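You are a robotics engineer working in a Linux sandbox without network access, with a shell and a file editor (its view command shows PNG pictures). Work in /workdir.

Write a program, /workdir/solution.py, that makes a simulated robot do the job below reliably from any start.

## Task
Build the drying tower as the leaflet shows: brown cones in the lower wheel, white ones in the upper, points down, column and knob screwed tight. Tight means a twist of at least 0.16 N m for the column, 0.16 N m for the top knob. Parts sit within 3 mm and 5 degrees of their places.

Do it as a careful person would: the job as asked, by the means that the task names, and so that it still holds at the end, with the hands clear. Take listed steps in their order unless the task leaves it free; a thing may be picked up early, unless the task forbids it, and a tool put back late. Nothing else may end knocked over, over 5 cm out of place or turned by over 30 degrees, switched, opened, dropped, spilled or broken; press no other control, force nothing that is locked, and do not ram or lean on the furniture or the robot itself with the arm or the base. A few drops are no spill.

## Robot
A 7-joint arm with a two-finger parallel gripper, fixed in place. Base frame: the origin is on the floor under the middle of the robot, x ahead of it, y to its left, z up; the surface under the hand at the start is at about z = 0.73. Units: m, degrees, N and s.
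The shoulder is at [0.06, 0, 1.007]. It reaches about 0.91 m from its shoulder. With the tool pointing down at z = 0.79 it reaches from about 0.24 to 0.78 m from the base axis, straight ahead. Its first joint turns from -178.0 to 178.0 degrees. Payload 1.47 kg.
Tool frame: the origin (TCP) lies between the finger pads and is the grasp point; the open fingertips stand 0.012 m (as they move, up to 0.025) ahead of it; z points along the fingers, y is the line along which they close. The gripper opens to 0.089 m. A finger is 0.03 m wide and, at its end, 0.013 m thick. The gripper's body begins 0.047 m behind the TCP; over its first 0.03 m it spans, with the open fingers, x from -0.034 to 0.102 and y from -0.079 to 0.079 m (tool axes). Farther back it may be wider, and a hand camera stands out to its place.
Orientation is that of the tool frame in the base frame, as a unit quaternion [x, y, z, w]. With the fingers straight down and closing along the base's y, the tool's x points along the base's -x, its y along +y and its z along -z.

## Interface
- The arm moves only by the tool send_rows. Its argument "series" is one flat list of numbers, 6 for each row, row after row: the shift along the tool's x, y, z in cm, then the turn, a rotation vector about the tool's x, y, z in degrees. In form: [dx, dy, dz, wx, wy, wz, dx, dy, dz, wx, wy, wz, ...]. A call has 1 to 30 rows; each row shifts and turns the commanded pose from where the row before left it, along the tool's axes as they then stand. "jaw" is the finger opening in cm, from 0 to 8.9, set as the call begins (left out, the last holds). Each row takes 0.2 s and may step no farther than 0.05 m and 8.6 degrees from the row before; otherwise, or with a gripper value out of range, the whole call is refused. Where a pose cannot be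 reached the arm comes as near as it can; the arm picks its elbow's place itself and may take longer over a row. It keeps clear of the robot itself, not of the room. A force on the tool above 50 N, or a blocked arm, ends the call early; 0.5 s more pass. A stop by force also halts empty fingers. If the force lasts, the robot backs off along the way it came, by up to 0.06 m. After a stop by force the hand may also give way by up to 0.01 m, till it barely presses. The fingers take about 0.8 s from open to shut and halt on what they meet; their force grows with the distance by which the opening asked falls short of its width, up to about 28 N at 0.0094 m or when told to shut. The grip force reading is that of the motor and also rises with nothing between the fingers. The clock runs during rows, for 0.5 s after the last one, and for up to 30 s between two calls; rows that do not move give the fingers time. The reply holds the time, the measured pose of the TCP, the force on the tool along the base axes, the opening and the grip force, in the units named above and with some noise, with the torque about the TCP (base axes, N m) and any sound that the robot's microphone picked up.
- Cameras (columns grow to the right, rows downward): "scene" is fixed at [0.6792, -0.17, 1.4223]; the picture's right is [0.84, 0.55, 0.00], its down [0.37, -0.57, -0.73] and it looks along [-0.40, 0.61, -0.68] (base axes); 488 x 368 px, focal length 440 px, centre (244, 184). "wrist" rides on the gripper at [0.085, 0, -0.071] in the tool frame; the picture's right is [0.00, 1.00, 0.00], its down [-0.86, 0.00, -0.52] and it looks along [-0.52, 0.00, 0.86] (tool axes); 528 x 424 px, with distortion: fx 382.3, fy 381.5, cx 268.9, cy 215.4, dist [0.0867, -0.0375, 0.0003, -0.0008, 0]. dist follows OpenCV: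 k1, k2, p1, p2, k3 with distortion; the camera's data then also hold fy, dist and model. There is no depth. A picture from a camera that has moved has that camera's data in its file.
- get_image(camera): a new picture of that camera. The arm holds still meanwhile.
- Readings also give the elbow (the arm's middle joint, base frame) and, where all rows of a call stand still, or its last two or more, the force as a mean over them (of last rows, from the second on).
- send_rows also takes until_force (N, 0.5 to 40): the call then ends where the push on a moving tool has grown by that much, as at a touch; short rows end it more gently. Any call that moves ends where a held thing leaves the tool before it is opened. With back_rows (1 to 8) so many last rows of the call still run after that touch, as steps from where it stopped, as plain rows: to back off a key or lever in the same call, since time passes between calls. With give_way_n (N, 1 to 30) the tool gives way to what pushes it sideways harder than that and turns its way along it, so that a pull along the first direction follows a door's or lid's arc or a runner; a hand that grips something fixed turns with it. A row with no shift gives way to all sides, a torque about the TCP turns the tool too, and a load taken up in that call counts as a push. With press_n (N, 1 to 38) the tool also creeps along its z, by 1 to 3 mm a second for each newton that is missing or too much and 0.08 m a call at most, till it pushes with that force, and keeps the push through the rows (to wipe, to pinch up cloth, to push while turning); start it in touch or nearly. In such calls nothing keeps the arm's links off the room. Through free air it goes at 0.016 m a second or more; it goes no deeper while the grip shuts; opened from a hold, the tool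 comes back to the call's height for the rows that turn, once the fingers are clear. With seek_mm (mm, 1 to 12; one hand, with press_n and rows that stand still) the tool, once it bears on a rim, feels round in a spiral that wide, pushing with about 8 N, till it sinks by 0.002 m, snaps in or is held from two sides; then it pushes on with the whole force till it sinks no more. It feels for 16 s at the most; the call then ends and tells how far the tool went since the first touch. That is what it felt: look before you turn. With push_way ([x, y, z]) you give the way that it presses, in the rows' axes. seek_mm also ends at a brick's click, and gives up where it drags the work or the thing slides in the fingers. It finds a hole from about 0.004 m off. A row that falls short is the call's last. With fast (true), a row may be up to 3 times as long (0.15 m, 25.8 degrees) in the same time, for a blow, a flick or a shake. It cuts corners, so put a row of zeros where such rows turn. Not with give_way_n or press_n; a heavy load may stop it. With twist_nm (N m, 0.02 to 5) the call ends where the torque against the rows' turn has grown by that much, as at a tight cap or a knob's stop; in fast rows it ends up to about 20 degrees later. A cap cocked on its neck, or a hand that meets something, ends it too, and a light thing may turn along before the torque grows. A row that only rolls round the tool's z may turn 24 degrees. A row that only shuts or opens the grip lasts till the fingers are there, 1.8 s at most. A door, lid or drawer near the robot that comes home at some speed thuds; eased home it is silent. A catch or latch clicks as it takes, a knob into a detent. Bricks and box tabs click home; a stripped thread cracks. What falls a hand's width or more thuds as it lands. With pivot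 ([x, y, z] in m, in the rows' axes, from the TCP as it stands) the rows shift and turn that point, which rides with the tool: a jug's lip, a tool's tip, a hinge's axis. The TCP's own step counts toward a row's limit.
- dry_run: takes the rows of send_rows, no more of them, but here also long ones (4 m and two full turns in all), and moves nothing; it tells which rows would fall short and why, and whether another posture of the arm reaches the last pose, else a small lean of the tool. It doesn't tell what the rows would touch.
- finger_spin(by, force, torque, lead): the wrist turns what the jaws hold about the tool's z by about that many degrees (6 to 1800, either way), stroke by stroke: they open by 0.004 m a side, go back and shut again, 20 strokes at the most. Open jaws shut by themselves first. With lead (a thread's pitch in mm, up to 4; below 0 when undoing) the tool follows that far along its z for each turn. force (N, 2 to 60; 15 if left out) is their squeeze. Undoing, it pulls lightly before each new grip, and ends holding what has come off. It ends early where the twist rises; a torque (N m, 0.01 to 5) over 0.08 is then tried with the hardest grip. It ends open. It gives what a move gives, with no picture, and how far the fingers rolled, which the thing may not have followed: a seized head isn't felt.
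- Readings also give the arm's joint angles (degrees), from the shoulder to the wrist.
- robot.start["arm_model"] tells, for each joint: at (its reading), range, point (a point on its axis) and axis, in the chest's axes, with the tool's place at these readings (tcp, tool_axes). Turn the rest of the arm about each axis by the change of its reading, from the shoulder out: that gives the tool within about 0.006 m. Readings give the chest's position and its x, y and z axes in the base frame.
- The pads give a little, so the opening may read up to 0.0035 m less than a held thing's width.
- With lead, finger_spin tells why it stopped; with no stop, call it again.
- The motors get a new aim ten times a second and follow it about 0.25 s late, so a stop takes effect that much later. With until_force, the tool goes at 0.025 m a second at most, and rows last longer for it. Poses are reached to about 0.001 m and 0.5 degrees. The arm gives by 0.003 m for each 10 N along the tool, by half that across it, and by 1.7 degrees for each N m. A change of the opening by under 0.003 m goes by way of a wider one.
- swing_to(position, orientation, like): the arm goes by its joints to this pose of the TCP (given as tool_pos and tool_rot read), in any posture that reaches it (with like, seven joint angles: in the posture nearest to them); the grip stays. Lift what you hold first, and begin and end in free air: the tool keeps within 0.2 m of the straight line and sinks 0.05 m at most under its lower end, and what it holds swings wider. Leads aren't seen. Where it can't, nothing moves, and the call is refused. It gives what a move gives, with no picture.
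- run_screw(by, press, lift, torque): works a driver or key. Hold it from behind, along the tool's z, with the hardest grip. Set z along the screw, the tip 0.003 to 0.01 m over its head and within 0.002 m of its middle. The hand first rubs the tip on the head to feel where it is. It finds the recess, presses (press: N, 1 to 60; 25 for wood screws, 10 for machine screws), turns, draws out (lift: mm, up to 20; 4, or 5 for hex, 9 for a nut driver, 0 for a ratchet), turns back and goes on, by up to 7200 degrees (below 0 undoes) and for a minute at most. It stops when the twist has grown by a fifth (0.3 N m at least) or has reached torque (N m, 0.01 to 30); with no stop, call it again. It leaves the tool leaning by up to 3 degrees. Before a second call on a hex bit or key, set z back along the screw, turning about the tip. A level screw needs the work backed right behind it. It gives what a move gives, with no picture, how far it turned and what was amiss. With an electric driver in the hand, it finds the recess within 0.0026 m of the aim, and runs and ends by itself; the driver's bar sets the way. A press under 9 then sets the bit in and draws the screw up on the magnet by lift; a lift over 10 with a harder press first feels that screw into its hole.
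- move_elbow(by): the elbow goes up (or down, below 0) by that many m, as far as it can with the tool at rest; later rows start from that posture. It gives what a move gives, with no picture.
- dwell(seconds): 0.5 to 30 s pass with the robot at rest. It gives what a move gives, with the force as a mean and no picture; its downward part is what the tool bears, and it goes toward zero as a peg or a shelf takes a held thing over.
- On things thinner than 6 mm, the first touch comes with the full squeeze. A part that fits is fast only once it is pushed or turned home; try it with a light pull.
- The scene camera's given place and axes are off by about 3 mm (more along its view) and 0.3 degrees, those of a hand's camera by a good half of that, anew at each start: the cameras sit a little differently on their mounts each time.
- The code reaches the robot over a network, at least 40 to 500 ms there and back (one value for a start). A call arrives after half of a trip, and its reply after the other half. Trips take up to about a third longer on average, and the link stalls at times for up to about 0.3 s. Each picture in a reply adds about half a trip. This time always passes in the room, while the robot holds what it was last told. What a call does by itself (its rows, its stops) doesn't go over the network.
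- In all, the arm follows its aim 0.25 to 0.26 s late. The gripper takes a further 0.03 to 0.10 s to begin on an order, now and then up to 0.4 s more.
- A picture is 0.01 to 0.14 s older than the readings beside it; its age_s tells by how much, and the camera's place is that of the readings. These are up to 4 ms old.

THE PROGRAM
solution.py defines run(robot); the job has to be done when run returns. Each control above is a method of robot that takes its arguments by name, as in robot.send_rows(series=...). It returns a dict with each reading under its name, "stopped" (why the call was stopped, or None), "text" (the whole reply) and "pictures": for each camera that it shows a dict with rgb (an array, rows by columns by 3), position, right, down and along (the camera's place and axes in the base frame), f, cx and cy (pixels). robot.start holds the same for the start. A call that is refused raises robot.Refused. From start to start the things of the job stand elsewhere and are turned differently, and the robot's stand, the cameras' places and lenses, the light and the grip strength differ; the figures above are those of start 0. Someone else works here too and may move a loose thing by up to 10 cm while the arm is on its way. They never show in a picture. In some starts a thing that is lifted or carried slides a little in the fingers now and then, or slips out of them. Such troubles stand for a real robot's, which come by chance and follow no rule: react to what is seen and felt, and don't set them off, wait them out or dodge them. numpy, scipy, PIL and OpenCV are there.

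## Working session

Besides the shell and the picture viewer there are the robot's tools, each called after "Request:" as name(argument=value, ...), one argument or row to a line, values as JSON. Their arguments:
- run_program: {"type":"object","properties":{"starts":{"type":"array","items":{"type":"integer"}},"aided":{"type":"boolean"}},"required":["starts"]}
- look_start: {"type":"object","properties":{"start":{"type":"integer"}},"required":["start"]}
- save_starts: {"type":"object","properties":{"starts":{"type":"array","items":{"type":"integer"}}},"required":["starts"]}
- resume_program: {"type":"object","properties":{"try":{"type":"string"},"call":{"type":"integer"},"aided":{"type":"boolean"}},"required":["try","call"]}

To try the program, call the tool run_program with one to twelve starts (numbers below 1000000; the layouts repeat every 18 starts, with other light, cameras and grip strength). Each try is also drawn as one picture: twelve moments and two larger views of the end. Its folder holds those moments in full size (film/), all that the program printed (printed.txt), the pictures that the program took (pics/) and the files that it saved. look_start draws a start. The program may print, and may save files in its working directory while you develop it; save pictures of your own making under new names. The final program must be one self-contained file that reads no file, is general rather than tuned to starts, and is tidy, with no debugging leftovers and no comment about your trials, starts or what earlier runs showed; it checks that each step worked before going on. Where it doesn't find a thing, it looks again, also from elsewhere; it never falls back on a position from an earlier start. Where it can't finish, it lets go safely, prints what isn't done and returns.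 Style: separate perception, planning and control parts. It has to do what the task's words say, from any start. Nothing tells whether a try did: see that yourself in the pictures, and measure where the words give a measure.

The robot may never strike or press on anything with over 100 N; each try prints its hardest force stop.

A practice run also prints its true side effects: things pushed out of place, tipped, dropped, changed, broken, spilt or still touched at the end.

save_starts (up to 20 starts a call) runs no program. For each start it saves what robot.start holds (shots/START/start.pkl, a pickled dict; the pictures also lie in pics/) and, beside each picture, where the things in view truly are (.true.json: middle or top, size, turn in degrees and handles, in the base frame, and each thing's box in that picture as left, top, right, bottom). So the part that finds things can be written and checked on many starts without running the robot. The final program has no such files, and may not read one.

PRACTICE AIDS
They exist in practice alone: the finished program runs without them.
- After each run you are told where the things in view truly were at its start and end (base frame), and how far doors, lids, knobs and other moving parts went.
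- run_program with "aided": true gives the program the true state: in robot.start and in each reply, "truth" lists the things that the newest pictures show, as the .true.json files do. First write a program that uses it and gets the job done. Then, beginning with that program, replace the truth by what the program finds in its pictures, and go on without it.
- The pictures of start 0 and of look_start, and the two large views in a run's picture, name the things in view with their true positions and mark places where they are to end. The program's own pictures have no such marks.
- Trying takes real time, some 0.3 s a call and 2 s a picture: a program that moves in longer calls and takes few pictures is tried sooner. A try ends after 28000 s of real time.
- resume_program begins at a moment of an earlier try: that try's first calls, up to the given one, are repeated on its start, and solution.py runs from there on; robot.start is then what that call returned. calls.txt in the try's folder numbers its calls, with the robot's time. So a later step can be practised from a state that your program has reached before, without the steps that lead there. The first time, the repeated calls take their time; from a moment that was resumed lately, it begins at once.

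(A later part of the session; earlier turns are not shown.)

View /workdir/tmp/m0.png

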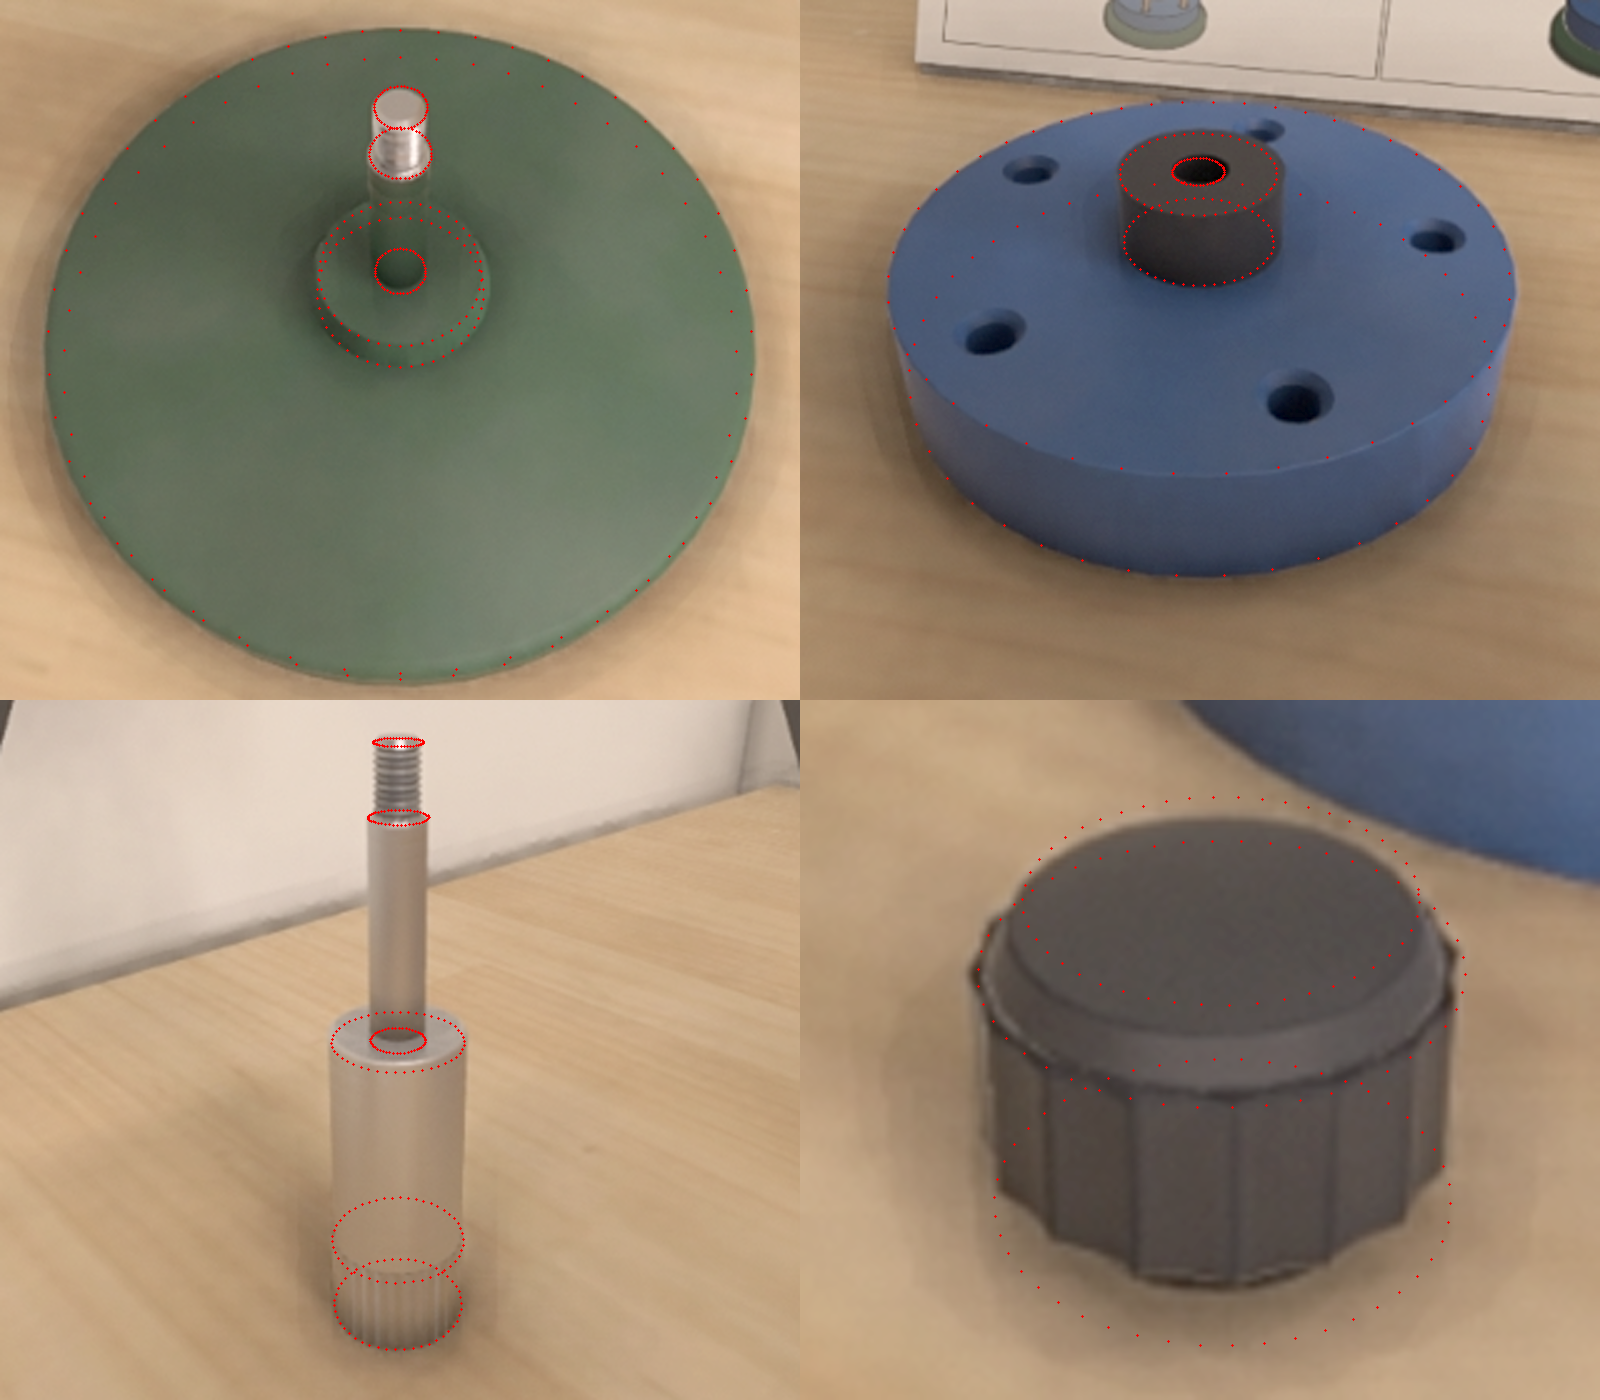

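```bash
cd /workdir; mkdir -p dev; cat > dev/base.py <<'E'
import numpy as np
from scipy.spatial.transform import Rotation as Rot
SH=np.array([.06,0,1.007])
def ori(yaw,tilt=0):
    return Rot.from_euler('z',yaw,degrees=True)*Rot.from_euler('y',-tilt,degrees=True)*Rot.from_quat([0,1,0,0])
def radial(p): return np.degrees(np.arctan2(p[1],p[0]-.06))
class Arm:
    def __init__(s,robot):
        s.robot=robot; s.note(robot.start,'start')
    def note(s,r,tag):
        if 'tool_pos' in r:
            s.r=r; s.p=np.array(r['tool_pos']); s.R=Rot.from_quat(r['tool_rot'])
            extra=[l for l in r['text'].split('\n') if l.split(':')[0] not in('time_s','tool_pos','tool_rot','force','moment','opening','grip_force','joint angles','elbow','chest position','chest axes')]
            print(f"[{tag}] t={r['time_s']} p={r['tool_pos']} q={r['tool_rot']} F={r['force']} M={r['moment']} o={r['opening']} g={r['grip_force']} J={r['joint angles']} stop={r['stopped']} {extra}",[k for k in r if k not in ('stopped','text','time_s','tool_pos','tool_rot','force','moment','opening','grip_force','joint angles','elbow','chest position','chest axes','truth','pictures','taken')], list(r.get('pictures',{})))
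        if r.get('truth'): s.truth=r['truth']
        return r
    def rows(s,rows,tag='rows',**k):
        return s.note(s.robot.send_rows(series=[float(x) for r in rows for x in r],**k),tag)
    def move(s,p,R=None,step=.03,turn=8,tag='move',rest=1,**k):
        R=R or s.R; p=np.array(p)
        w=(s.R.inv()*R).as_rotvec()
        n=int(max(1,np.ceil(np.linalg.norm(p-s.p)/step),np.ceil(np.degrees(np.linalg.norm(w))/turn)))
        rows=[]
        for i in range(n):
            Ri=s.R*Rot.from_rotvec(w*i/n)
            rows.append(list(Ri.inv().apply(p-s.p)/n*100)+list(np.degrees(w)/n))
        rows+=[[0]*6]*rest
        while rows:
            r=s.rows(rows[:30],tag,**k); rows=rows[30:]
            if r['stopped']: break
        return r
    def jaw(s,w,n=2):
        return s.rows([[0]*6]*n,'jaw',jaw=w*100)
    def swing(s,p,R,phi):
        a=radial(p)
        return s.note(s.robot.swing_to(position=[float(x) for x in p],orientation=[float(x) for x in R.as_quat()],like=[float(a),10.,0.,100.,0.,80.,float(180-phi)]),'swing')
    def pic(s,cam='wrist'):
        r=s.robot.get_image(camera=cam); s.note(r,'pic'); c=r['pictures'][cam]
        if cam=='wrist': print('   cam in tool',s.R.inv().apply(c['position']-s.p).round(4),s.R.inv().apply(c['along']).round(4))
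        return r
def find(truth,name):
    if isinstance(truth,dict): truth=truth['things']
    return [t for t in truth if t['name']==name]
E
cat dev/base.py > solution.py; cat >> solution.py <<'E'
def run(robot):
    a=Arm(robot); T=robot.start['truth']
    foot=np.array(find(T,'tower foot')[0]['centre'][:2])
    w=np.array(find(T,'cone wheel')[0]['centre'][:2])
    a.swing([*foot,1.0],ori(radial(foot)+180),180)
    a.pic()
    R=ori(radial(w)+180)
    a.move([*w,.86],R,jaw=5.0)
    a.move([*w,.86],R)
    a.pic()
    a.move([*w,.7815],R)
    a.move([*w,.7815],R)
    a.pic()
    a.jaw(0)
    a.pic()
    a.move([*w,.87],R,rest=3)
    a.pic()
    R=ori(radial(foot)+180)
    a.move([*foot,.87],R)
    a.move([*foot,.858],R)
    a.move([*foot,.858],R,rest=3)
    a.pic(); a.pic('scene')
    a.move([*foot,.795],R,step=.005,until_force=5,rest=0)
    a.note(robot.dwell(seconds=.5),'dwell')
    print(a.pic()['truth'])
    a.jaw(.05)
    a.move([*foot,.88],R)
    print(a.pic()['truth'])
E
```

```text
(no output)
```

Request:
run_program(
  starts=[0],
  aided=true,
)

```text
start 0: the program ran to its end; ended at 27 s after 23 calls; force stops 0; side effects: none; picture: runs/005_start0/film.png
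truly, at the start (base frame, m): tower foot middle [0.254, 0.35, 0.765], turned -80.0 degrees; cone wheel middle [0.414, 0.527, 0.75], turned -33.0 degrees; cone wheel middle [0.229, 0.634, 0.75], turned -43.0 degrees; brown cone middle [0.431, 0.297, 0.78], turned -41.0 degrees; brown cone middle [0.46, 0.272, 0.78], turned -41.0 degrees; brown cone middle [0.489, 0.248, 0.78], turned -41.0 degrees; brown cone middle [0.517, 0.223, 0.78], turned -41.0 degrees; brown cone middle [0.546, 0.198, 0.78], turned -41.0 degrees; white cone middle [0.46, 0.331, 0.78], turned -41.0 degrees; white cone middle [0.489, 0.307, 0.78], turned -41.0 degrees; white cone middle [0.518, 0.282, 0.78], turned -41.0 degrees; white cone middle [0.547, 0.257, 0.78], turned -41.0 degrees; white cone middle [0.576, 0.233, 0.78], turned -41.0 degrees; column middle [0.031, 0.634, 0.786], turned -31.0 degrees; top knob middle [0.163, 0.55, 0.741], turned -73.0 degrees; carrying block middle [0.503, 0.265, 0.745], turned -41.0 degrees
truly, at the end (base frame, m): tower foot middle [0.254, 0.35, 0.765], turned -80.0 degrees; cone wheel middle [0.254, 0.351, 0.77], turned -28.0 degrees; cone wheel middle [0.229, 0.634, 0.75], turned -43.0 degrees; brown cone middle [0.431, 0.297, 0.78], turned -41.0 degrees; brown cone middle [0.46, 0.272, 0.78], turned -41.0 degrees; brown cone middle [0.489, 0.248, 0.78], turned -41.0 degrees; brown cone middle [0.517, 0.223, 0.78], turned -41.0 degrees; brown cone middle [0.546, 0.198, 0.78], turned -41.0 degrees; white cone middle [0.46, 0.331, 0.78], turned -41.0 degrees; white cone middle [0.489, 0.307, 0.78], turned -41.0 degrees; white cone middle [0.518, 0.282, 0.78], turned -41.0 degrees; white cone middle [0.547, 0.257, 0.78], turned -41.0 degrees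; white cone middle [0.576, 0.233, 0.78], turned -41.0 degrees; top knob middle [0.163, 0.55, 0.741], turned -73.0 degrees; carrying block middle [0.503, 0.265, 0.745], turned -41.0 degrees; leaflet middle [0.623, 0.596, 0.863], turned -46.0 degrees
 o=0.0495 g=0.0 J=[55.0, -6.4, 5.8, 139.2, 1.0, 47.2, -0.9] stop=None ["joints allow a turn about the tool's z of: [180.0, -170.0]"] ["joints allow a turn about the tool's z of"] []
   cam in tool [ 0.0855  0.0004 -0.071 ] [-0.5172 -0.0012  0.8559]
[{'name': 'tower foot', 'centre': [0.254, 0.35, 0.765], 'size': [0.14, 0.14, 0.071], 'yaw': -80.0, 'tilt': 0, 'foot_top_z': [0.73, 0.801]}, {'name': 'cone wheel', 'centre': [0.254, 0.351, 0.77], 'size': [0.12, 0.12, 0.04], 'yaw': -28.0, 'tilt': 0, 'foot_top_z': [0.75, 0.79]}, {'name': 'cone wheel', 'centre': [0.229, 0.634, 0.75], 'size': [0.12, 0.12, 0.04], 'yaw': -43.0, 'tilt': 0, 'foot_top_z': [0.73, 0.77]}, {'name': 'brown cone', 'centre': [0.431, 0.297, 0.78], 'size': [0.012, 0.012, 0.084], 'yaw': -41.0, 'tilt': 0, 'foot_top_z': [0.738, 0.822]}, {'name': 'brown cone', 'centre': [0.46, 0.272, 0.78], 'size': [0.012, 0.012, 0.084], 'yaw': -41.0, 'tilt': 0, 'foot_top_z': [0.738, 0.822]}, {'name': 'brown cone', 'centre': [0.489, 0.248, 0.78], 'size': [0.012, 0.012, 0.084], 'yaw': -41.0, 'tilt': 0, 'foot_top_z': [0.738, 0.822]}, {'name': 'brown cone', 'centre': [0.517, 0.223, 0.78], 'size': [0.012, 0.012, 0.084], 'yaw': -41.0, 'tilt': 0, 'foot_top_z': [0.738, 0.822]}, {'name': 'brown cone', 'centre': [0.546, 0.198, 0.78], 'size': [0.012, 0.012, 0.084], 'yaw': -41.0, 'tilt': 0, 'foot_top_z': [0.738, 0.822]}, {'name': 'white cone', 'centre': [0.46, 0.331, 0.78], 'size': [0.012, 0.012, 0.084], 'yaw': -41.0, 'tilt': 0, 'foot_top_z': [0.738, 0.822]}, {'name': 'white cone', 'centre': [0.489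, 0.307, 0.78], 'size': [0.012, 0.012, 0.084], 'yaw': -41.0, 'tilt': 0, 'foot_top_z': [0.738, 0.822]}, {'name': 'white cone', 'centre': [0.518, 0.282, 0.78], 'size': [0.012, 0.012, 0.084], 'yaw': -41.0, 'tilt': 0, 'foot_top_z': [0.738, 0.822]}, {'name': 'white cone', 'centre': [0.547, 0.257, 0.78], 'size': [0.012, 0.012, 0.084], 'yaw': -41.0, 'tilt': 0, 'foot_top_z': [0.738, 0.822]}, {'name': 'white cone', 'centre': [0.576, 0.233, 0.78], 'size': [0.012, 0.012, 0.084], 'yaw': -41.0, 'tilt': 0, 'foot_top_z': [0.738, 0.822]}, {'name': 'top knob', 'centre': [0.163, 0.55, 0.741], 'size': [0.03, 0.03, 0.023], 'yaw': -73.0, 'tilt': 0, 'foot_top_z': [0.73, 0.753]}, {'name': 'carrying block', 'centre': [0.503, 0.265, 0.745], 'size': [0.198, 0.098, 0.03], 'yaw': -41.0, 'tilt': 0, 'foot_top_z': [0.73, 0.76]}, {'name': 'leaflet', 'centre': [0.623, 0.596, 0.863], 'size': [0.42, 0.193, 0.265], 'yaw': -46.0, 'tilt': 0, 'foot_top_z': [0.73, 0.995]}]
```

```bash
cd /workdir; d=$(ls -d runs/* | tail -1); cut -c1-330 $d/printed.txt; ls $d/pics | grep png | tr '\n' ' '
```

```text
[start] t=0.0 p=[0.1819, 0.315, 0.9859] q=[0.0, 1.0, 0.0, 0.0] F=[0.5, 0.3, 0.5] M=[0.03, -0.03, 0.02] o=0.0889 g=0.0 J=[69.8, -26.6, -0.9, 139.1, -0.4, 67.4, -110.8] stop=None [] ['arm_model'] ['scene', 'wrist']
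[swing] t=2.9 p=[0.2543, 0.3502, 1.0002] q=[0.861, 0.508, -0.001, 0.0] F=[1.1, 0.2, 0.4] M=[0.01, 0.01, 0.03] o=0.0889 g=0.1 J=[57.1, -14.3, 3.5, 126.4, 1.0, 68.1, -1.0] stop=None [] [] []
   cam in tool [ 0.0854  0.0003 -0.071 ] [-0.5175 -0.0022  0.8557]
[move] t=5.8 p=[0.4138, 0.5263, 0.8622] q=[0.883, 0.47, 0.0, 0.002] F=[-0.2, -0.6, 0.1] M=[-0.05, -0.01, -0.02] o=0.0499 g=0.1 J=[56.3, 37.8, -0.3, 81.1, 0.0, 61.2, 0.1] stop=None ["joints allow a turn about the tool's z of: [190.0, -190.0]"] ["joints allow a turn about the tool's z of"] []
[move] t=6.8 p=[0.4143, 0.5269, 0.8605] q=[0.883, 0.47, 0.001, 0.002] F=[-0.3, -0.1, -0.1] M=[0.01, 0.0, 0.02] o=0.0499 g=0.1 J=[56.3, 38.0, -0.2, 81.0, 0.0, 60.9, 0.1] stop=None ["joints allow a turn about the tool's z of: [190.0, -190.0]"] ["joints allow a turn about the tool's z of"] []
   cam in tool [ 0.0856  0.0003 -0.0709] [-0.5171 -0.0037  0.8559]
[move] t=8.3 p=[0.4104, 0.5296, 0.7805] q=[0.883, 0.47, 0.0, -0.003] F=[0.0, -0.5, -0.7] M=[0.0, 0.01, 0.01] o=0.0499 g=0.1 J=[56.1, 44.3, 0.4, 84.3, 0.0, 51.2, 0.4] stop=None ["joints allow a turn about the tool's z of: [200.0, -200.0]"] ["joints allow a turn about the tool's z of"] []
[move] t=9.3 p=[0.4159, 0.5263, 0.7819] q=[0.883, 0.47, 0.0, -0.003] F=[0.5, 0.9, 0.0] M=[0.0, 0.0, 0.01] o=0.0499 g=0.0 J=[55.5, 44.2, 0.4, 84.2, 0.0, 51.4, -0.2] stop=None ["joints allow a turn about the tool's z of: [200.0, -200.0]"] ["joints allow a turn about the tool's z of"] []
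   cam in tool [ 0.0857  0.0004 -0.0715] [-0.5165 -0.0025  0.8564]
[jaw] t=11.6 p=[0.4161, 0.5263, 0.782] q=[0.883, 0.469, 0.0, 0.001] F=[-0.9, -0.9, -0.3] M=[0.02, -0.03, -0.04] o=0.0319 g=28.0 J=[55.8, 44.3, 0.2, 83.9, -0.3, 51.8, 0.1] stop=None ['mean force: [-0.17, 0.01, -0.15]', "joints allow a turn about the tool's z of: [200.0, -200.0]"] ['mean force', "joints allow a turn about the tool
   cam in tool [ 0.0855  0.0001 -0.0715] [-0.5164 -0.001   0.8564]
[move] t=14.2 p=[0.4164, 0.5258, 0.8676] q=[0.881, 0.473, 0.001, -0.004] F=[0.5, 0.0, -2.2] M=[0.02, 0.0, 0.0] o=0.0319 g=27.9 J=[55.1, 37.3, 0.9, 80.9, -0.2, 61.4, -0.5] stop=None ['mean force: [0.01, 0.02, -2.29]', "joints allow a turn about the tool's z of: [190.0, -190.0]"] ['mean force', "joints allow a turn about the tool'
   cam in tool [ 0.0855  0.0002 -0.0711] [-0.518  -0.0018  0.8554]
[move] t=16.7 p=[0.2525, 0.3483, 0.8726] q=[0.862, 0.508, -0.001, 0.005] F=[-1.0, 0.3, -2.4] M=[-0.02, 0.03, -0.02] o=0.0319 g=28.3 J=[56.4, -5.5, 4.8, 139.8, 0.2, 46.1, 0.0] stop=None ["joints allow a turn about the tool's z of: [170.0, -170.0]"] ["joints allow a turn about the tool's z of"] []
[move] t=17.7 p=[0.2531, 0.3512, 0.8582] q=[0.861, 0.508, -0.001, -0.004] F=[-0.3, 0.2, -3.5] M=[0.0, 0.01, -0.01] o=0.0319 g=27.5 J=[56.3, -3.6, 4.7, 140.6, 1.0, 42.8, -0.8] stop=None ["joints allow a turn about the tool's z of: [170.0, -170.0]"] ["joints allow a turn about the tool's z of"] []
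[move] t=19.1 p=[0.2546, 0.3506, 0.8563] q=[0.863, 0.504, -0.001, 0.001] F=[-0.7, -0.4, -2.2] M=[-0.02, -0.02, 0.02] o=0.0319 g=28.4 J=[56.2, -3.2, 4.8, 140.5, 0.3, 42.8, 0.2] stop=None ['mean force: [-0.11, -0.41, -2.67]', "joints allow a turn about the tool's z of: [170.0, -170.0]"] ['mean force', "joints allow a turn about th
   cam in tool [ 0.0853  0.0003 -0.0714] [-0.5157 -0.0021  0.8567]
[move] t=22.7 p=[0.2546, 0.3512, 0.8007] q=[0.861, 0.508, 0.003, 0.001] F=[0.1, -0.6, -1.4] M=[0.03, 0.03, 0.02] o=0.0319 g=27.6 J=[55.7, 4.5, 5.3, 143.1, -1.3, 32.1, 1.1] stop=stopped in row 13: the force on the tool changed by as much as was asked; the commanded pose now lies on the row's line, as far along as the tool got ["j
[dwell] t=23.8 p=[0.2546, 0.3512, 0.8008] q=[0.861, 0.508, 0.004, 0.001] F=[0.2, 0.6, -2.6] M=[0.01, -0.04, 0.0] o=0.0319 g=27.9 J=[55.7, 4.5, 5.3, 143.1, -1.3, 32.2, 1.0] stop=None ['mean force: [-0.09, 0.14, -2.52]'] ['mean force'] []
   cam in tool [ 0.0855  0.0002 -0.0711] [-0.5185 -0.0032  0.8552]
[{'name': 'tower foot', 'centre': [0.254, 0.35, 0.765], 'size': [0.14, 0.14, 0.071], 'yaw': -80.0, 'tilt': 0, 'foot_top_z': [0.73, 0.801]}, {'name': 'cone wheel', 'centre': [0.254, 0.351, 0.77], 'size': [0.12, 0.12, 0.04], 'yaw': -28.0, 'tilt': 0, 'foot_top_z': [0.75, 0.79]}, {'name': 'cone wheel', 'centre': [0.229, 0.634, 0.75]
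[jaw] t=25.1 p=[0.2546, 0.3512, 0.8009] q=[0.861, 0.508, 0.004, 0.001] F=[0.6, -0.3, 0.3] M=[0.0, 0.02, -0.01] o=0.0495 g=0.0 J=[55.7, 4.5, 5.3, 143.1, -1.3, 32.2, 1.0] stop=None ['mean force: [-0.03, -0.16, -0.53]', "joints allow a turn about the tool's z of: [170.0, -180.0]"] ['mean force', "joints allow a turn about the tool'
[move] t=26.6 p=[0.2544, 0.3493, 0.8816] q=[0.862, 0.508, 0.0, -0.001] F=[-0.4, 0.0, -0.6] M=[0.01, 0.01, -0.02] o=0.0495 g=0.0 J=[55.0, -6.4, 5.8, 139.2, 1.0, 47.2, -0.9] stop=None ["joints allow a turn about the tool's z of: [180.0, -170.0]"] ["joints allow a turn about the tool's z of"] []
   cam in tool [ 0.0855  0.0004 -0.071 ] [-0.5172 -0.0012  0.8559]
[{'name': 'tower foot', 'centre': [0.254, 0.35, 0.765], 'size': [0.14, 0.14, 0.071], 'yaw': -80.0, 'tilt': 0, 'foot_top_z': [0.73, 0.801]}, {'name': 'cone wheel', 'centre': [0.254, 0.351, 0.77], 'size': [0.12, 0.12, 0.04], 'yaw': -28.0, 'tilt': 0, 'foot_top_z': [0.75, 0.79]}, {'name': 'cone wheel', 'centre': [0.229, 0.634, 0.75]
000_scene.png 000_wrist.png 002_wrist.png 006_wrist.png 009_wrist.png 012_wrist.png 014_wrist.png 019_wrist.png 020_scene.png 023_wrist.png 027_wrist.png 
```

```bash
cd /workdir; cat dev/base.py > solution.py; cat >> solution.py <<'E'
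class Trk:
    def __init__(s,robot,p,R):
        s.robot=robot; s.p=np.array(p,float); s.R=R
    def show(s,r,tag):
        e=(np.array(r['tool_pos'])-s.p)*1000; w=np.degrees((Rot.from_quat(r['tool_rot'])*s.R.inv()).as_rotvec())
        print(f"{tag:12s} t={r['time_s']:6.1f} err mm {e.round(1)} deg {w.round(2)} J={r['joint angles']}")
    def move(s,p,R=None,step=.03,rest=0,tag='move'):
        R=R or s.R; p=np.array(p)
        w=(s.R.inv()*R).as_rotvec()
        n=int(max(1,np.ceil(np.linalg.norm(p-s.p)/step),np.ceil(np.degrees(np.linalg.norm(w))/8)))
        rows=[]
        for i in range(n):
            Ri=s.R*Rot.from_rotvec(w*i/n)
            rows.append(list(Ri.inv().apply(p-s.p)/n*100)+list(np.degrees(w)/n))
        rows+=[[0]*6]*rest
        r=s.robot.send_rows(series=[float(x) for r in rows for x in r])
        s.p=p; s.R=R; s.show(r,tag)
    def dwell(s,t=.5): s.show(s.robot.dwell(seconds=t),'dwell')
def run(robot):
    a=Arm(robot)
    p=np.array([.414,.527,.90]); R=ori(radial(p)+180)
    r=a.swing(p,R,180)
    t=Trk(robot,p,R); t.show(r,'swing'); t.dwell(); t.dwell(1)
    t.move(p,tag='still'); t.move(p,rest=3,tag='still')
    for k in range(2):
        t.move(p-[0,0,.08],tag='down'); t.dwell(); t.move(t.p,rest=2,tag='still');  t.move(t.p,rest=2,tag='still')
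        t.move(p,tag='up'); t.dwell(); t.move(t.p,rest=2,tag='still')
    t.move(p-[0,0,.08],step=.005,tag='slow down'); t.dwell()
    t.move(p,step=.005,tag='slow up'); t.dwell()
    tang=np.array([-.83,.56,0])
    for i in range(5): t.move(t.p+tang*.001,tag='tang+1')
    for i in range(8): t.move(t.p-tang*.001,tag='tang-1')
    rad=np.array([.56,.83,0])
    for i in range(5): t.move(t.p+rad*.001,tag='rad+1')
    for i in range(5): t.move(t.p-rad*.001,tag='rad-1')
    t.move(p+tang*.1,tag='tang+100'); t.dwell()
    t.move(p,tag='tang-100'); t.dwell()
    t.move(p+tang*.1,rest=3,tag='tang+100r'); t.dwell()
    t.move(p,rest=3,tag='tang-100r'); t.dwell()
    t.move(p-rad*.2,rest=3,tag='rad-200r'); t.dwell()
    t.move(p-rad*.2,ori(radial(p)+90),rest=3,tag='yaw'); t.dwell()
    t.move(p-rad*.2,ori(radial(p)+200),rest=3,tag='yaw'); t.dwell()
E
```

```text
(no output)
```

Request:
run_program(
  starts=[0],
)

```text
start 0: the program ran to its end; ended at 79 s after 60 calls; force stops 0; side effects: none; picture: runs/006_start0/film.png
truly, at the start (base frame, m): tower foot middle [0.254, 0.35, 0.765], turned -80.0 degrees; cone wheel middle [0.414, 0.527, 0.75], turned -33.0 degrees; cone wheel middle [0.229, 0.634, 0.75], turned -43.0 degrees; brown cone middle [0.431, 0.297, 0.78], turned -41.0 degrees; brown cone middle [0.46, 0.272, 0.78], turned -41.0 degrees; brown cone middle [0.489, 0.248, 0.78], turned -41.0 degrees; brown cone middle [0.517, 0.223, 0.78], turned -41.0 degrees; brown cone middle [0.546, 0.198, 0.78], turned -41.0 degrees; white cone middle [0.46, 0.331, 0.78], turned -41.0 degrees; white cone middle [0.489, 0.307, 0.78], turned -41.0 degrees; white cone middle [0.518, 0.282, 0.78], turned -41.0 degrees; white cone middle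 [0.547, 0.257, 0.78], turned -41.0 degrees; white cone middle [0.576, 0.233, 0.78], turned -41.0 degrees; column middle [0.031, 0.634, 0.786], turned -31.0 degrees; top knob middle [0.163, 0.55, 0.741], turned -73.0 degrees; carrying block middle [0.503, 0.265, 0.745], turned -41.0 degrees
truly, at the end (base frame, m): tower foot middle [0.254, 0.35, 0.765], turned -80.0 degrees; cone wheel middle [0.414, 0.527, 0.75], turned -33.0 degrees; cone wheel middle [0.229, 0.634, 0.75], turned -43.0 degrees; brown cone middle [0.431, 0.297, 0.78], turned -41.0 degrees; brown cone middle [0.46, 0.272, 0.78], turned -41.0 degrees; brown cone middle [0.489, 0.248, 0.78], turned -41.0 degrees; brown cone middle [0.517, 0.223, 0.78], turned -41.0 degrees; brown cone middle [0.546, 0.198, 0.78], turned -41.0 degrees; white cone middle [0.46, 0.331, 0.78], turned -41.0 degrees; white cone middle [0.489, 0.307, 0.78], turned -41.0 degrees; white cone middle [0.518, 0.282, 0.78], turned -41.0 degrees; white cone middle [0.547, 0.257, 0.78], turned -41.0 degrees; white cone middle [0.576, 0.233, 0.78], turned -41.0 degrees; column middle [0.031, 0.634, 0.786], turned -31.0 degrees; top knob middle [0.163, 0.55, 0.741], turned -73.0 degrees; carrying block middle [0.503, 0.265, 0.745], turned -41.0 degrees
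2, 66.7, 1.1]
rad+1        t=  46.5 err mm [-0.6 -0.3 -0.7] deg [-0.05  0.1  -0.16] J=[53.5, 36.6, 3.4, 76.9, -2.2, 66.7, 1.1]
rad+1        t=  47.2 err mm [-0.8  0.6  0.6] deg [-0.   -0.   -0.06] J=[53.5, 36.8, 3.4, 76.3, -2.2, 67.0, 1.2]
rad+1        t=  48.0 err mm [-1.2  1.  -0.2] deg [-0.05  0.1  -0.16] J=[53.6, 37.2, 3.4, 75.8, -2.2, 67.2, 1.2]
rad-1        t=  48.8 err mm [-0.6  0.9  0.1] deg [-0.05  0.1  -0.16] J=[53.5, 36.9, 3.4, 76.2, -2.2, 67.0, 1.2]
rad-1        t=  49.6 err mm [-0.5  0.1 -1.4] deg [-0.05  0.1  -0.16] J=[54.9, 36.6, 1.4, 76.8, -0.9, 66.7, 0.5]
rad-1        t=  50.4 err mm [-0.3 -0.4  0.2] deg [-0.   -0.   -0.16] J=[54.9, 36.3, 1.4, 77.2, -0.9, 66.6, 0.4]
rad-1        t=  51.2 err mm [0.2 0.4 0. ] deg [-0.05  0.1  -0.16] J=[54.9, 36.3, 1.4, 77.2, -0.9, 66.6, 0.4]
rad-1        t=  52.0 err mm [0.5 0.2 0.2] deg [-0.   -0.   -0.16] J=[54.8, 36.0, 1.4, 77.7, -0.9, 66.4, 0.4]
tang+100     t=  54.1 err mm [ 0.   1.6 -0.7] deg [-0.   -0.   -0.16] J=[62.8, 38.1, 3.4, 74.3, -2.2, 67.6, 10.4]
dwell        t=  55.2 err mm [-0.2  1.3 -1.5] deg [-0.05  0.1  -0.16] J=[62.8, 38.2, 3.4, 74.4, -2.2, 67.6, 10.4]
tang-100     t=  57.3 err mm [-1.5  0.9  0.7] deg [-0.05  0.1  -0.06] J=[54.6, 35.9, 2.4, 77.7, -1.5, 66.5, 1.2]
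dwell        t=  58.4 err mm [-1.4  0.8  0.6] deg [-0.05  0.1  -0.16] J=[54.6, 35.9, 2.4, 77.7, -1.5, 66.5, 1.2]
tang+100r    t=  61.2 err mm [-0.5 -0.2  0.1] deg [-0.05  0.1  -0.16] J=[62.2, 37.8, 4.3, 74.8, -2.8, 67.6, 10.7]
dwell        t=  62.2 err mm [-0.6 -0.   0.4] deg [-0.05  0.1  -0.16] J=[62.2, 37.8, 4.3, 74.8, -2.8, 67.6, 10.7]
tang-100r    t=  64.2 err mm [-0.1 -1.3  0.8] deg [-0.05  0.1  -0.16] J=[53.8, 35.7, 3.2, 78.1, -2.0, 66.3, 1.2]
dwell        t=  65.3 err mm [-0.1 -1.2  0.8] deg [-0.05  0.1  -0.16] J=[53.8, 35.7, 3.2, 78.1, -2.0, 66.3, 1.2]
rad-200r     t=  68.2 err mm [-0.3 -3.  -1. ] deg [-0.05  0.1  -0.16] J=[51.3, -2.1, 4.7, 131.2, 0.2, 51.0, -0.1]
dwell        t=  69.2 err mm [-0.2 -2.9 -1. ] deg [-0.05  0.1  -0.16] J=[51.3, -2.1, 4.7, 131.2, 0.2, 51.0, -0.2]
yaw          t=  72.8 err mm [ 0.1  0.1 -0.6] deg [0.03 0.11 0.06] J=[48.3, -1.7, 7.7, 130.7, 0.4, 51.0, 89.7]
dwell        t=  73.9 err mm [ 0.1  0.2 -0.5] deg [0.03 0.11 0.06] J=[48.3, -1.7, 7.7, 130.7, 0.4, 51.0, 89.6]
yaw          t=  77.9 err mm [-0.4  0.8  0.6] deg [-0.09 -0.07 -0.08] J=[48.2, -1.7, 8.1, 130.5, 0.2, 51.3, -19.8]
dwell        t=  79.0 err mm [-0.4  0.8  0.5] deg [-0.09 -0.07 -0.08] J=[48.2, -1.7, 8.1, 130.5, 0.2, 51.3, -19.8]
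```

```bash
cd /workdir; d=$(ls -d runs/* | tail -1); cut -c1-230 $d/printed.txt
```

```text
[start] t=0.0 p=[0.1819, 0.315, 0.9859] q=[0.0, 1.0, 0.0, 0.0] F=[0.5, 0.3, 0.5] M=[0.03, -0.03, 0.02] o=0.0889 g=0.0 J=[69.8, -26.6, -0.9, 139.1, -0.4, 67.4, -110.8] stop=None [] ['arm_model'] ['scene', 'wrist']
[swing] t=2.9 p=[0.414, 0.5274, 0.8996] q=[0.882, 0.472, -0.001, 0.001] F=[1.1, 0.2, 0.3] M=[0.01, 0.01, 0.03] o=0.0889 g=0.1 J=[55.4, 36.1, 1.1, 77.6, -0.6, 66.5, 0.2] stop=None [] [] []
swing        t=   2.9 err mm [ 0.   0.4 -0.4] deg [-0.15  0.05  0.2 ] J=[55.4, 36.1, 1.1, 77.6, -0.6, 66.5, 0.2]
dwell        t=   4.0 err mm [-0.2  0.2  0. ] deg [-0.05  0.1   0.35] J=[55.4, 35.9, 1.0, 77.7, -0.6, 66.4, 0.1]
dwell        t=   5.6 err mm [-0.3  0.2 -0.1] deg [-0.05  0.1   0.35] J=[55.4, 36.0, 1.0, 77.7, -0.6, 66.4, 0.1]
still        t=   6.4 err mm [-0.2  0.2 -0.1] deg [-0.05  0.1   0.35] J=[55.4, 36.0, 1.0, 77.7, -0.6, 66.4, 0.1]
still        t=   7.8 err mm [-0.2  0.2 -0.1] deg [-0.05  0.1   0.35] J=[55.4, 36.0, 1.0, 77.7, -0.6, 66.4, 0.1]
down         t=   9.1 err mm [-3.   1.   0.5] deg [-0.05  0.1   0.35] J=[55.3, 40.8, 1.4, 83.1, -1.1, 56.2, 0.6]
dwell        t=  10.2 err mm [-2.9  1.1  0.8] deg [-0.05  0.1   0.35] J=[55.3, 40.8, 1.4, 83.1, -1.1, 56.2, 0.6]
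still        t=  11.3 err mm [-2.9  1.1  0.7] deg [-0.05  0.1   0.35] J=[55.3, 40.8, 1.4, 83.1, -1.1, 56.2, 0.6]
still        t=  12.6 err mm [-2.9  1.1  0.7] deg [-0.05  0.1   0.35] J=[55.3, 40.8, 1.4, 83.1, -1.1, 56.2, 0.6]
up           t=  13.7 err mm [-0.5 -0.4 -0.7] deg [-0.   -0.    0.35] J=[54.7, 35.8, 1.9, 78.1, -1.2, 66.2, 0.4]
dwell        t=  14.8 err mm [ 0.  -0.1 -0.3] deg [-0.05  0.1   0.35] J=[54.8, 36.0, 1.9, 77.7, -1.2, 66.4, 0.4]
still        t=  16.0 err mm [ 0.  -0.1 -0.3] deg [-0.05  0.1   0.35] J=[54.8, 36.0, 1.9, 77.7, -1.2, 66.4, 0.4]
down         t=  17.3 err mm [ 1.9 -0.1  0.5] deg [-0.05  0.1   0.35] J=[54.4, 41.2, 2.1, 82.5, -1.7, 56.4, 0.5]
dwell        t=  18.3 err mm [ 1.7 -0.7  0.5] deg [-0.05  0.1   0.35] J=[54.4, 41.0, 2.1, 82.8, -1.7, 56.3, 0.5]
still        t=  19.5 err mm [ 1.7 -0.7  0.4] deg [-0.05  0.1   0.35] J=[54.4, 41.0, 2.1, 82.8, -1.7, 56.3, 0.5]
still        t=  20.7 err mm [ 1.7 -0.6  0.4] deg [-0.05  0.1   0.35] J=[54.4, 41.0, 2.1, 82.8, -1.6, 56.3, 0.5]
up           t=  21.9 err mm [1.  0.  0.4] deg [-0.05  0.1   0.35] J=[54.1, 36.1, 2.7, 77.4, -1.7, 66.6, 0.6]
dwell        t=  23.0 err mm [1.5 0.4 1. ] deg [-0.05  0.1   0.35] J=[54.1, 36.2, 2.7, 77.3, -1.7, 66.7, 0.6]
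still        t=  24.2 err mm [1.6 0.4 1.1] deg [-0.05  0.1   0.35] J=[54.1, 36.2, 2.7, 77.3, -1.7, 66.7, 0.6]
slow down    t=  27.9 err mm [-0.7  0.2 -0. ] deg [-0.05  0.1   0.35] J=[54.0, 41.0, 2.9, 82.9, -2.3, 56.2, 1.0]
dwell        t=  29.0 err mm [-0.7  0.2  0.3] deg [-0.05  0.1   0.35] J=[54.0, 41.0, 2.9, 82.9, -2.3, 56.2, 1.0]
slow up      t=  32.8 err mm [ 0.3  0.5 -0.3] deg [-0.   -0.   -0.16] J=[53.7, 36.1, 3.4, 77.7, -2.1, 66.4, 1.4]
dwell        t=  33.9 err mm [ 0.1  0.4 -0.8] deg [-0.05  0.1  -0.16] J=[53.7, 36.1, 3.4, 77.7, -2.1, 66.4, 1.4]
tang+1       t=  34.7 err mm [ 0.3  0.8 -0.6] deg [-0.05  0.1  -0.16] J=[53.8, 36.2, 3.4, 77.5, -2.2, 66.4, 1.5]
tang+1       t=  35.5 err mm [-1.3 -0.1 -0.8] deg [-0.05  0.1  -0.16] J=[53.9, 35.8, 3.4, 78.1, -2.2, 66.2, 1.6]
tang+1       t=  36.2 err mm [-0.   0.9 -0.7] deg [-0.05  0.1  -0.16] J=[54.0, 36.2, 3.4, 77.5, -2.2, 66.4, 1.7]
tang+1       t=  37.0 err mm [ 0.3  0.9 -0.5] deg [-0.05  0.1  -0.16] J=[54.0, 36.2, 3.5, 77.5, -2.2, 66.5, 1.7]
tang+1       t=  37.8 err mm [-0.4  0.6 -0.5] deg [-0.05  0.1  -0.16] J=[54.1, 36.0, 3.5, 77.7, -2.2, 66.4, 1.9]
tang-1       t=  38.6 err mm [-0.4 -0.  -0.4] deg [-0.05  0.1  -0.16] J=[54.0, 35.9, 3.5, 77.9, -2.2, 66.3, 1.8]
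tang-1       t=  39.4 err mm [ 0.7  0.1 -0.5] deg [-0.05  0.1  -0.16] J=[53.9, 36.1, 3.5, 77.6, -2.2, 66.4, 1.6]
tang-1       t=  40.2 err mm [-0.1 -0.  -0.6] deg [-0.05  0.1  -0.16] J=[53.8, 36.0, 3.4, 77.8, -2.2, 66.3, 1.6]
tang-1       t=  41.0 err mm [-0.3 -0.3 -0.6] deg [-0.05  0.1  -0.16] J=[53.7, 35.9, 3.4, 78.0, -2.2, 66.3, 1.5]
tang-1       t=  41.7 err mm [ 0.5 -0.1 -0.2] deg [-0.05  0.1  -0.16] J=[53.6, 36.0, 3.4, 77.7, -2.2, 66.4, 1.3]
tang-1       t=  42.5 err mm [ 0.1 -0.6 -0.5] deg [-0.05  0.1  -0.16] J=[53.6, 35.9, 3.4, 77.9, -2.2, 66.3, 1.3]
tang-1       t=  43.3 err mm [ 0.  -0.9 -0.4] deg [-0.05  0.1  -0.16] J=[53.5, 35.8, 3.4, 78.1, -2.2, 66.3, 1.2]
tang-1       t=  44.1 err mm [ 0.   0.3 -0.5] deg [-0.05  0.1  -0.16] J=[53.4, 36.0, 3.4, 77.7, -2.2, 66.4, 1.1]
rad+1        t=  44.9 err mm [ 0.1  0.  -0.4] deg [-0.05  0.1  -0.16] J=[53.4, 36.3, 3.4, 77.4, -2.2, 66.5, 1.1]
rad+1        t=  45.7 err mm [-0.2  0.5 -0.7] deg [-0.05  0.1  -0.16] J=[53.5, 36.6, 3.4, 76.9, -2.2, 66.7, 1.1]
rad+1        t=  46.5 err mm [-0.6 -0.3 -0.7] deg [-0.05  0.1  -0.16] J=[53.5, 36.6, 3.4, 76.9, -2.2, 66.7, 1.1]
rad+1        t=  47.2 err mm [-0.8  0.6  0.6] deg [-0.   -0.   -0.06] J=[53.5, 36.8, 3.4, 76.3, -2.2, 67.0, 1.2]
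rad+1        t=  48.0 err mm [-1.2  1.  -0.2] deg [-0.05  0.1  -0.16] J=[53.6, 37.2, 3.4, 75.8, -2.2, 67.2, 1.2]
rad-1        t=  48.8 err mm [-0.6  0.9  0.1] deg [-0.05  0.1  -0.16] J=[53.5, 36.9, 3.4, 76.2, -2.2, 67.0, 1.2]
rad-1        t=  49.6 err mm [-0.5  0.1 -1.4] deg [-0.05  0.1  -0.16] J=[54.9, 36.6, 1.4, 76.8, -0.9, 66.7, 0.5]
rad-1        t=  50.4 err mm [-0.3 -0.4  0.2] deg [-0.   -0.   -0.16] J=[54.9, 36.3, 1.4, 77.2, -0.9, 66.6, 0.4]
rad-1        t=  51.2 err mm [0.2 0.4 0. ] deg [-0.05  0.1  -0.16] J=[54.9, 36.3, 1.4, 77.2, -0.9, 66.6, 0.4]
rad-1        t=  52.0 err mm [0.5 0.2 0.2] deg [-0.   -0.   -0.16] J=[54.8, 36.0, 1.4, 77.7, -0.9, 66.4, 0.4]
tang+100     t=  54.1 err mm [ 0.   1.6 -0.7] deg [-0.   -0.   -0.16] J=[62.8, 38.1, 3.4, 74.3, -2.2, 67.6, 10.4]
dwell        t=  55.2 err mm [-0.2  1.3 -1.5] deg [-0.05  0.1  -0.16] J=[62.8, 38.2, 3.4, 74.4, -2.2, 67.6, 10.4]
tang-100     t=  57.3 err mm [-1.5  0.9  0.7] deg [-0.05  0.1  -0.06] J=[54.6, 35.9, 2.4, 77.7, -1.5, 66.5, 1.2]
dwell        t=  58.4 err mm [-1.4  0.8  0.6] deg [-0.05  0.1  -0.16] J=[54.6, 35.9, 2.4, 77.7, -1.5, 66.5, 1.2]
tang+100r    t=  61.2 err mm [-0.5 -0.2  0.1] deg [-0.05  0.1  -0.16] J=[62.2, 37.8, 4.3, 74.8, -2.8, 67.6, 10.7]
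dwell        t=  62.2 err mm [-0.6 -0.   0.4] deg [-0.05  0.1  -0.16] J=[62.2, 37.8, 4.3, 74.8, -2.8, 67.6, 10.7]
tang-100r    t=  64.2 err mm [-0.1 -1.3  0.8] deg [-0.05  0.1  -0.16] J=[53.8, 35.7, 3.2, 78.1, -2.0, 66.3, 1.2]
dwell        t=  65.3 err mm [-0.1 -1.2  0.8] deg [-0.05  0.1  -0.16] J=[53.8, 35.7, 3.2, 78.1, -2.0, 66.3, 1.2]
rad-200r     t=  68.2 err mm [-0.3 -3.  -1. ] deg [-0.05  0.1  -0.16] J=[51.3, -2.1, 4.7, 131.2, 0.2, 51.0, -0.1]
dwell        t=  69.2 err mm [-0.2 -2.9 -1. ] deg [-0.05  0.1  -0.16] J=[51.3, -2.1, 4.7, 131.2, 0.2, 51.0, -0.2]
yaw          t=  72.8 err mm [ 0.1  0.1 -0.6] deg [0.03 0.11 0.06] J=[48.3, -1.7, 7.7, 130.7, 0.4, 51.0, 89.7]
dwell        t=  73.9 err mm [ 0.1  0.2 -0.5] deg [0.03 0.11 0.06] J=[48.3, -1.7, 7.7, 130.7, 0.4, 51.0, 89.6]
yaw          t=  77.9 err mm [-0.4  0.8  0.6] deg [-0.09 -0.07 -0.08] J=[48.2, -1.7, 8.1, 130.5, 0.2, 51.3, -19.8]
dwell        t=  79.0 err mm [-0.4  0.8  0.5] deg [-0.09 -0.07 -0.08] J=[48.2, -1.7, 8.1, 130.5, 0.2, 51.3, -19.8]
```

```bash
cd /workdir; python3 - <<'E'
s=open('solution.py').read()
s=s[:s.index('def run(robot)')]
s=s.replace("""print(f"{tag:12s} t={r['time_s']:6.1f} err mm {e.round(1)} deg {w.round(2)} J={r['joint angles']}")""","s.log.setdefault(tag,[]).append([*e,*w]); s.e=e/1000; s.w=w").replace("s.robot=robot; s.p=np.array(p,float); s.R=R","s.robot=robot; s.p=np.array(p,float); s.R=R; s.log={}")
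s+='''
def run(robot):
    np.set_printoptions(suppress=True,linewidth=200)
    a=Arm(robot)
    p=np.array([.35,.45,.95]); R=ori(radial(p)+180)
    r=a.swing(p,R,180)
    t=Trk(robot,p,R); t.show(r,'swing')
    def raw(rows,tag,**k):
        r=robot.send_rows(series=[float(x) for r in rows for x in r],**k)
        for r_ in rows:
            t.p=t.p+t.R.apply(np.array(r_[:3])/100); t.R=t.R*Rot.from_rotvec(np.radians(r_[3:]))
        t.show(r,tag)
    for st in (3,1,.3,.1,.03,.01,.001):
        for i in range(10):
            sg=1-2*(i%2)
            raw([[0,0,sg*st,0,0,0]]*3,f'z{st}')
    for i in range(10):
        sg=1-2*(i%2)
        raw([[0,0,sg*3,0,0,0]]*3+[[0,0,sg*.01,0,0,0]]*5,'fast+tiny5')
    for i in range(10):
        sg=1-2*(i%2)
        raw([[0,0,sg*3,0,0,0]]*3+[[0,0,sg*.1,0,0,0]]*5,'fast+1mm5')
    for i in range(10):
        sg=1-2*(i%2)
        raw([[0,0,sg*3,sg*.05,0,0]]*3,'fast+tinyrot')
    for i in range(10):
        sg=1-2*(i%2)
        raw([[0,0,0,0,0,sg*8]]*3,'roll')
    for i in range(10):
        sg=1-2*(i%2)
        raw([[0,0,0,0,sg*4,0]]*3,'pitch')
    for i in range(10):
        sg=1-2*(i%2)
        raw([[0,0,0,0,sg*.05,0]],'tinypitch')
    for i in range(10):
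        sg=1-2*(i%2)
        raw([[0,0,sg*.2,0,0,0]]*5,'until',until_force=10)
    for k,v in t.log.items():
        v=np.array(v); print(k,'mean',v.mean(0).round(2),'sd',v.std(0).round(2),'dsd',(np.diff(v,axis=0).std(0)/1.414).round(2) if len(v)>1 else '')
'''
open('solution.py','w').write(s)
E
```

```text
(no output)
```

Request:
run_program(
  starts=[0],
  aided=true,
)

```text
start 0: the program ran to its end; ended at 192 s after 141 calls; force stops 0; side effects: none; picture: runs/007_start0/film.png
truly, at the start (base frame, m): tower foot middle [0.254, 0.35, 0.765], turned -80.0 degrees; cone wheel middle [0.414, 0.527, 0.75], turned -33.0 degrees; cone wheel middle [0.229, 0.634, 0.75], turned -43.0 degrees; brown cone middle [0.431, 0.297, 0.78], turned -41.0 degrees; brown cone middle [0.46, 0.272, 0.78], turned -41.0 degrees; brown cone middle [0.489, 0.248, 0.78], turned -41.0 degrees; brown cone middle [0.517, 0.223, 0.78], turned -41.0 degrees; brown cone middle [0.546, 0.198, 0.78], turned -41.0 degrees; white cone middle [0.46, 0.331, 0.78], turned -41.0 degrees; white cone middle [0.489, 0.307, 0.78], turned -41.0 degrees; white cone middle [0.518, 0.282, 0.78], turned -41.0 degrees; white cone middle [0.547, 0.257, 0.78], turned -41.0 degrees; white cone middle [0.576, 0.233, 0.78], turned -41.0 degrees; column middle [0.031, 0.634, 0.786], turned -31.0 degrees; top knob middle [0.163, 0.55, 0.741], turned -73.0 degrees; carrying block middle [0.503, 0.265, 0.745], turned -41.0 degrees
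truly, at the end (base frame, m): tower foot middle [0.254, 0.35, 0.765], turned -80.0 degrees; cone wheel middle [0.414, 0.527, 0.75], turned -33.0 degrees; cone wheel middle [0.229, 0.634, 0.75], turned -43.0 degrees; brown cone middle [0.431, 0.297, 0.78], turned -41.0 degrees; brown cone middle [0.46, 0.272, 0.78], turned -41.0 degrees; brown cone middle [0.489, 0.248, 0.78], turned -41.0 degrees; brown cone middle [0.517, 0.223, 0.78], turned -41.0 degrees; brown cone middle [0.546, 0.198, 0.78], turned -41.0 degrees; white cone middle [0.46, 0.331, 0.78], turned -41.0 degrees; white cone middle [0.489, 0.307, 0.78], turned -41.0 degrees; white cone middle [0.518, 0.282, 0.78], turned -41.0 degrees; white cone middle [0.547, 0.257, 0.78], turned -41.0 degrees; white cone middle [0.576, 0.233, 0.78], turned -41.0 degrees; column middle [0.031, 0.634, 0.786], turned -31.0 degrees; top knob middle [0.163, 0.55, 0.741], turned -73.0 degrees; carrying block middle [0.503, 0.265, 0.745], turned -41.0 degrees
[start] t=0.0 p=[0.1819, 0.315, 0.9859] q=[0.0, 1.0, 0.0, 0.0] F=[0.5, 0.3, 0.5] M=[0.03, -0.03, 0.02] o=0.0889 g=0.0 J=[69.8, -26.6, -0.9, 139.1, -0.4, 67.4, -110.8] stop=None [] ['arm_model'] ['scene', 'wrist']
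[swing] t=3.0 p=[0.35, 0.45, 0.9504] q=[0.877, 0.48, -0.002, 0.0] F=[1.2, 0.3, 0.4] M=[0.01, 0.01, 0.03] o=0.0889 g=0.1 J=[49.2, 13.5, 8.8, 103.0, -2.2, 63.8, 1.4] stop=None [] [] []
swing mean [ 0.    0.    0.4  -0.11  0.2   0.19] sd [0. 0. 0. 0. 0. 0.] dsd 
z3 mean [ 0.56 -0.06  0.77 -0.05  0.12  0.26] sd [1.46 1.31 1.38 0.05 0.04 0.05] dsd [1.28 1.26 1.02 0.07 0.05 0.04]
z1 mean [-0.16 -0.16  0.28 -0.05  0.1   0.27] sd [0.72 0.44 0.74 0.   0.   0.04] dsd [0.64 0.35 0.74 0.   0.   0.05]
z0.3 mean [-0.28  0.01 -0.2  -0.07  0.12  0.29] sd [0.44 0.56 0.57 0.02 0.04 0.  ] dsd [0.41 0.62 0.35 0.03 0.05 0.  ]
z0.1 mean [ 0.08  0.21  0.18 -0.06  0.11  0.29] sd [0.52 0.31 0.69 0.02 0.03 0.  ] dsd [0.3  0.31 0.66 0.02 0.03 0.  ]
z0.03 mean [-0.03 -0.07 -0.04 -0.05  0.1   0.29] sd [0.45 0.47 0.49 0.   0.   0.  ] dsd [0.34 0.5  0.56 0.   0.   0.  ]
z0.01 mean [ 0.06  0.03  0.15 -0.05  0.1   0.28] sd [0.42 0.49 0.46 0.   0.   0.03] dsd [0.32 0.36 0.56 0.   0.   0.02]
z0.001 mean [ 0.4  -1.    0.11 -0.05  0.1   0.29] sd [0.   0.   0.01 0.   0.   0.  ] dsd [0.   0.   0.02 0.   0.   0.  ]
fast+tiny5 mean [-0.19  0.29 -0.12 -0.05  0.1   0.28] sd [0.5  0.52 0.56 0.   0.   0.03] dsd [0.51 0.5  0.54 0.   0.   0.03]
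fast+1mm5 mean [ 0.05 -0.07  0.23 -0.05  0.1   0.29] sd [0.53 0.61 0.58 0.   0.   0.  ] dsd [0.46 0.53 0.51 0.   0.   0.  ]
fast+tinyrot mean [-1.5  -0.52  0.17 -0.11  0.07  0.26] sd [1.55 0.95 1.04 0.06 0.05 0.05] dsd [1.45 0.86 1.34 0.08 0.05 0.04]
roll mean [ 0.04  0.01 -0.12 -0.11  0.16 -0.01] sd [0.5  0.68 0.41 0.09 0.06 0.13] dsd [0.38 0.76 0.37 0.1  0.07 0.14]
pitch mean [ 0.04  0.16 -0.4   0.   -0.04  0.06] sd [0.43 0.32 0.43 0.14 0.12 0.08] dsd [0.53 0.34 0.55 0.14 0.13 0.08]
tinypitch mean [ 0.73 -0.29 -0.38 -0.12 -0.04 -0.07] sd [0.49 0.37 0.12 0.02 0.01 0.  ] dsd [0.37 0.32 0.08 0.03 0.02 0.  ]
until mean [-0.02 -0.11 -0.1  -0.1  -0.05 -0.07] sd [0.27 0.53 0.64 0.   0.   0.  ] dsd [0.2  0.55 0.53 0.   0.   0.  ]
```

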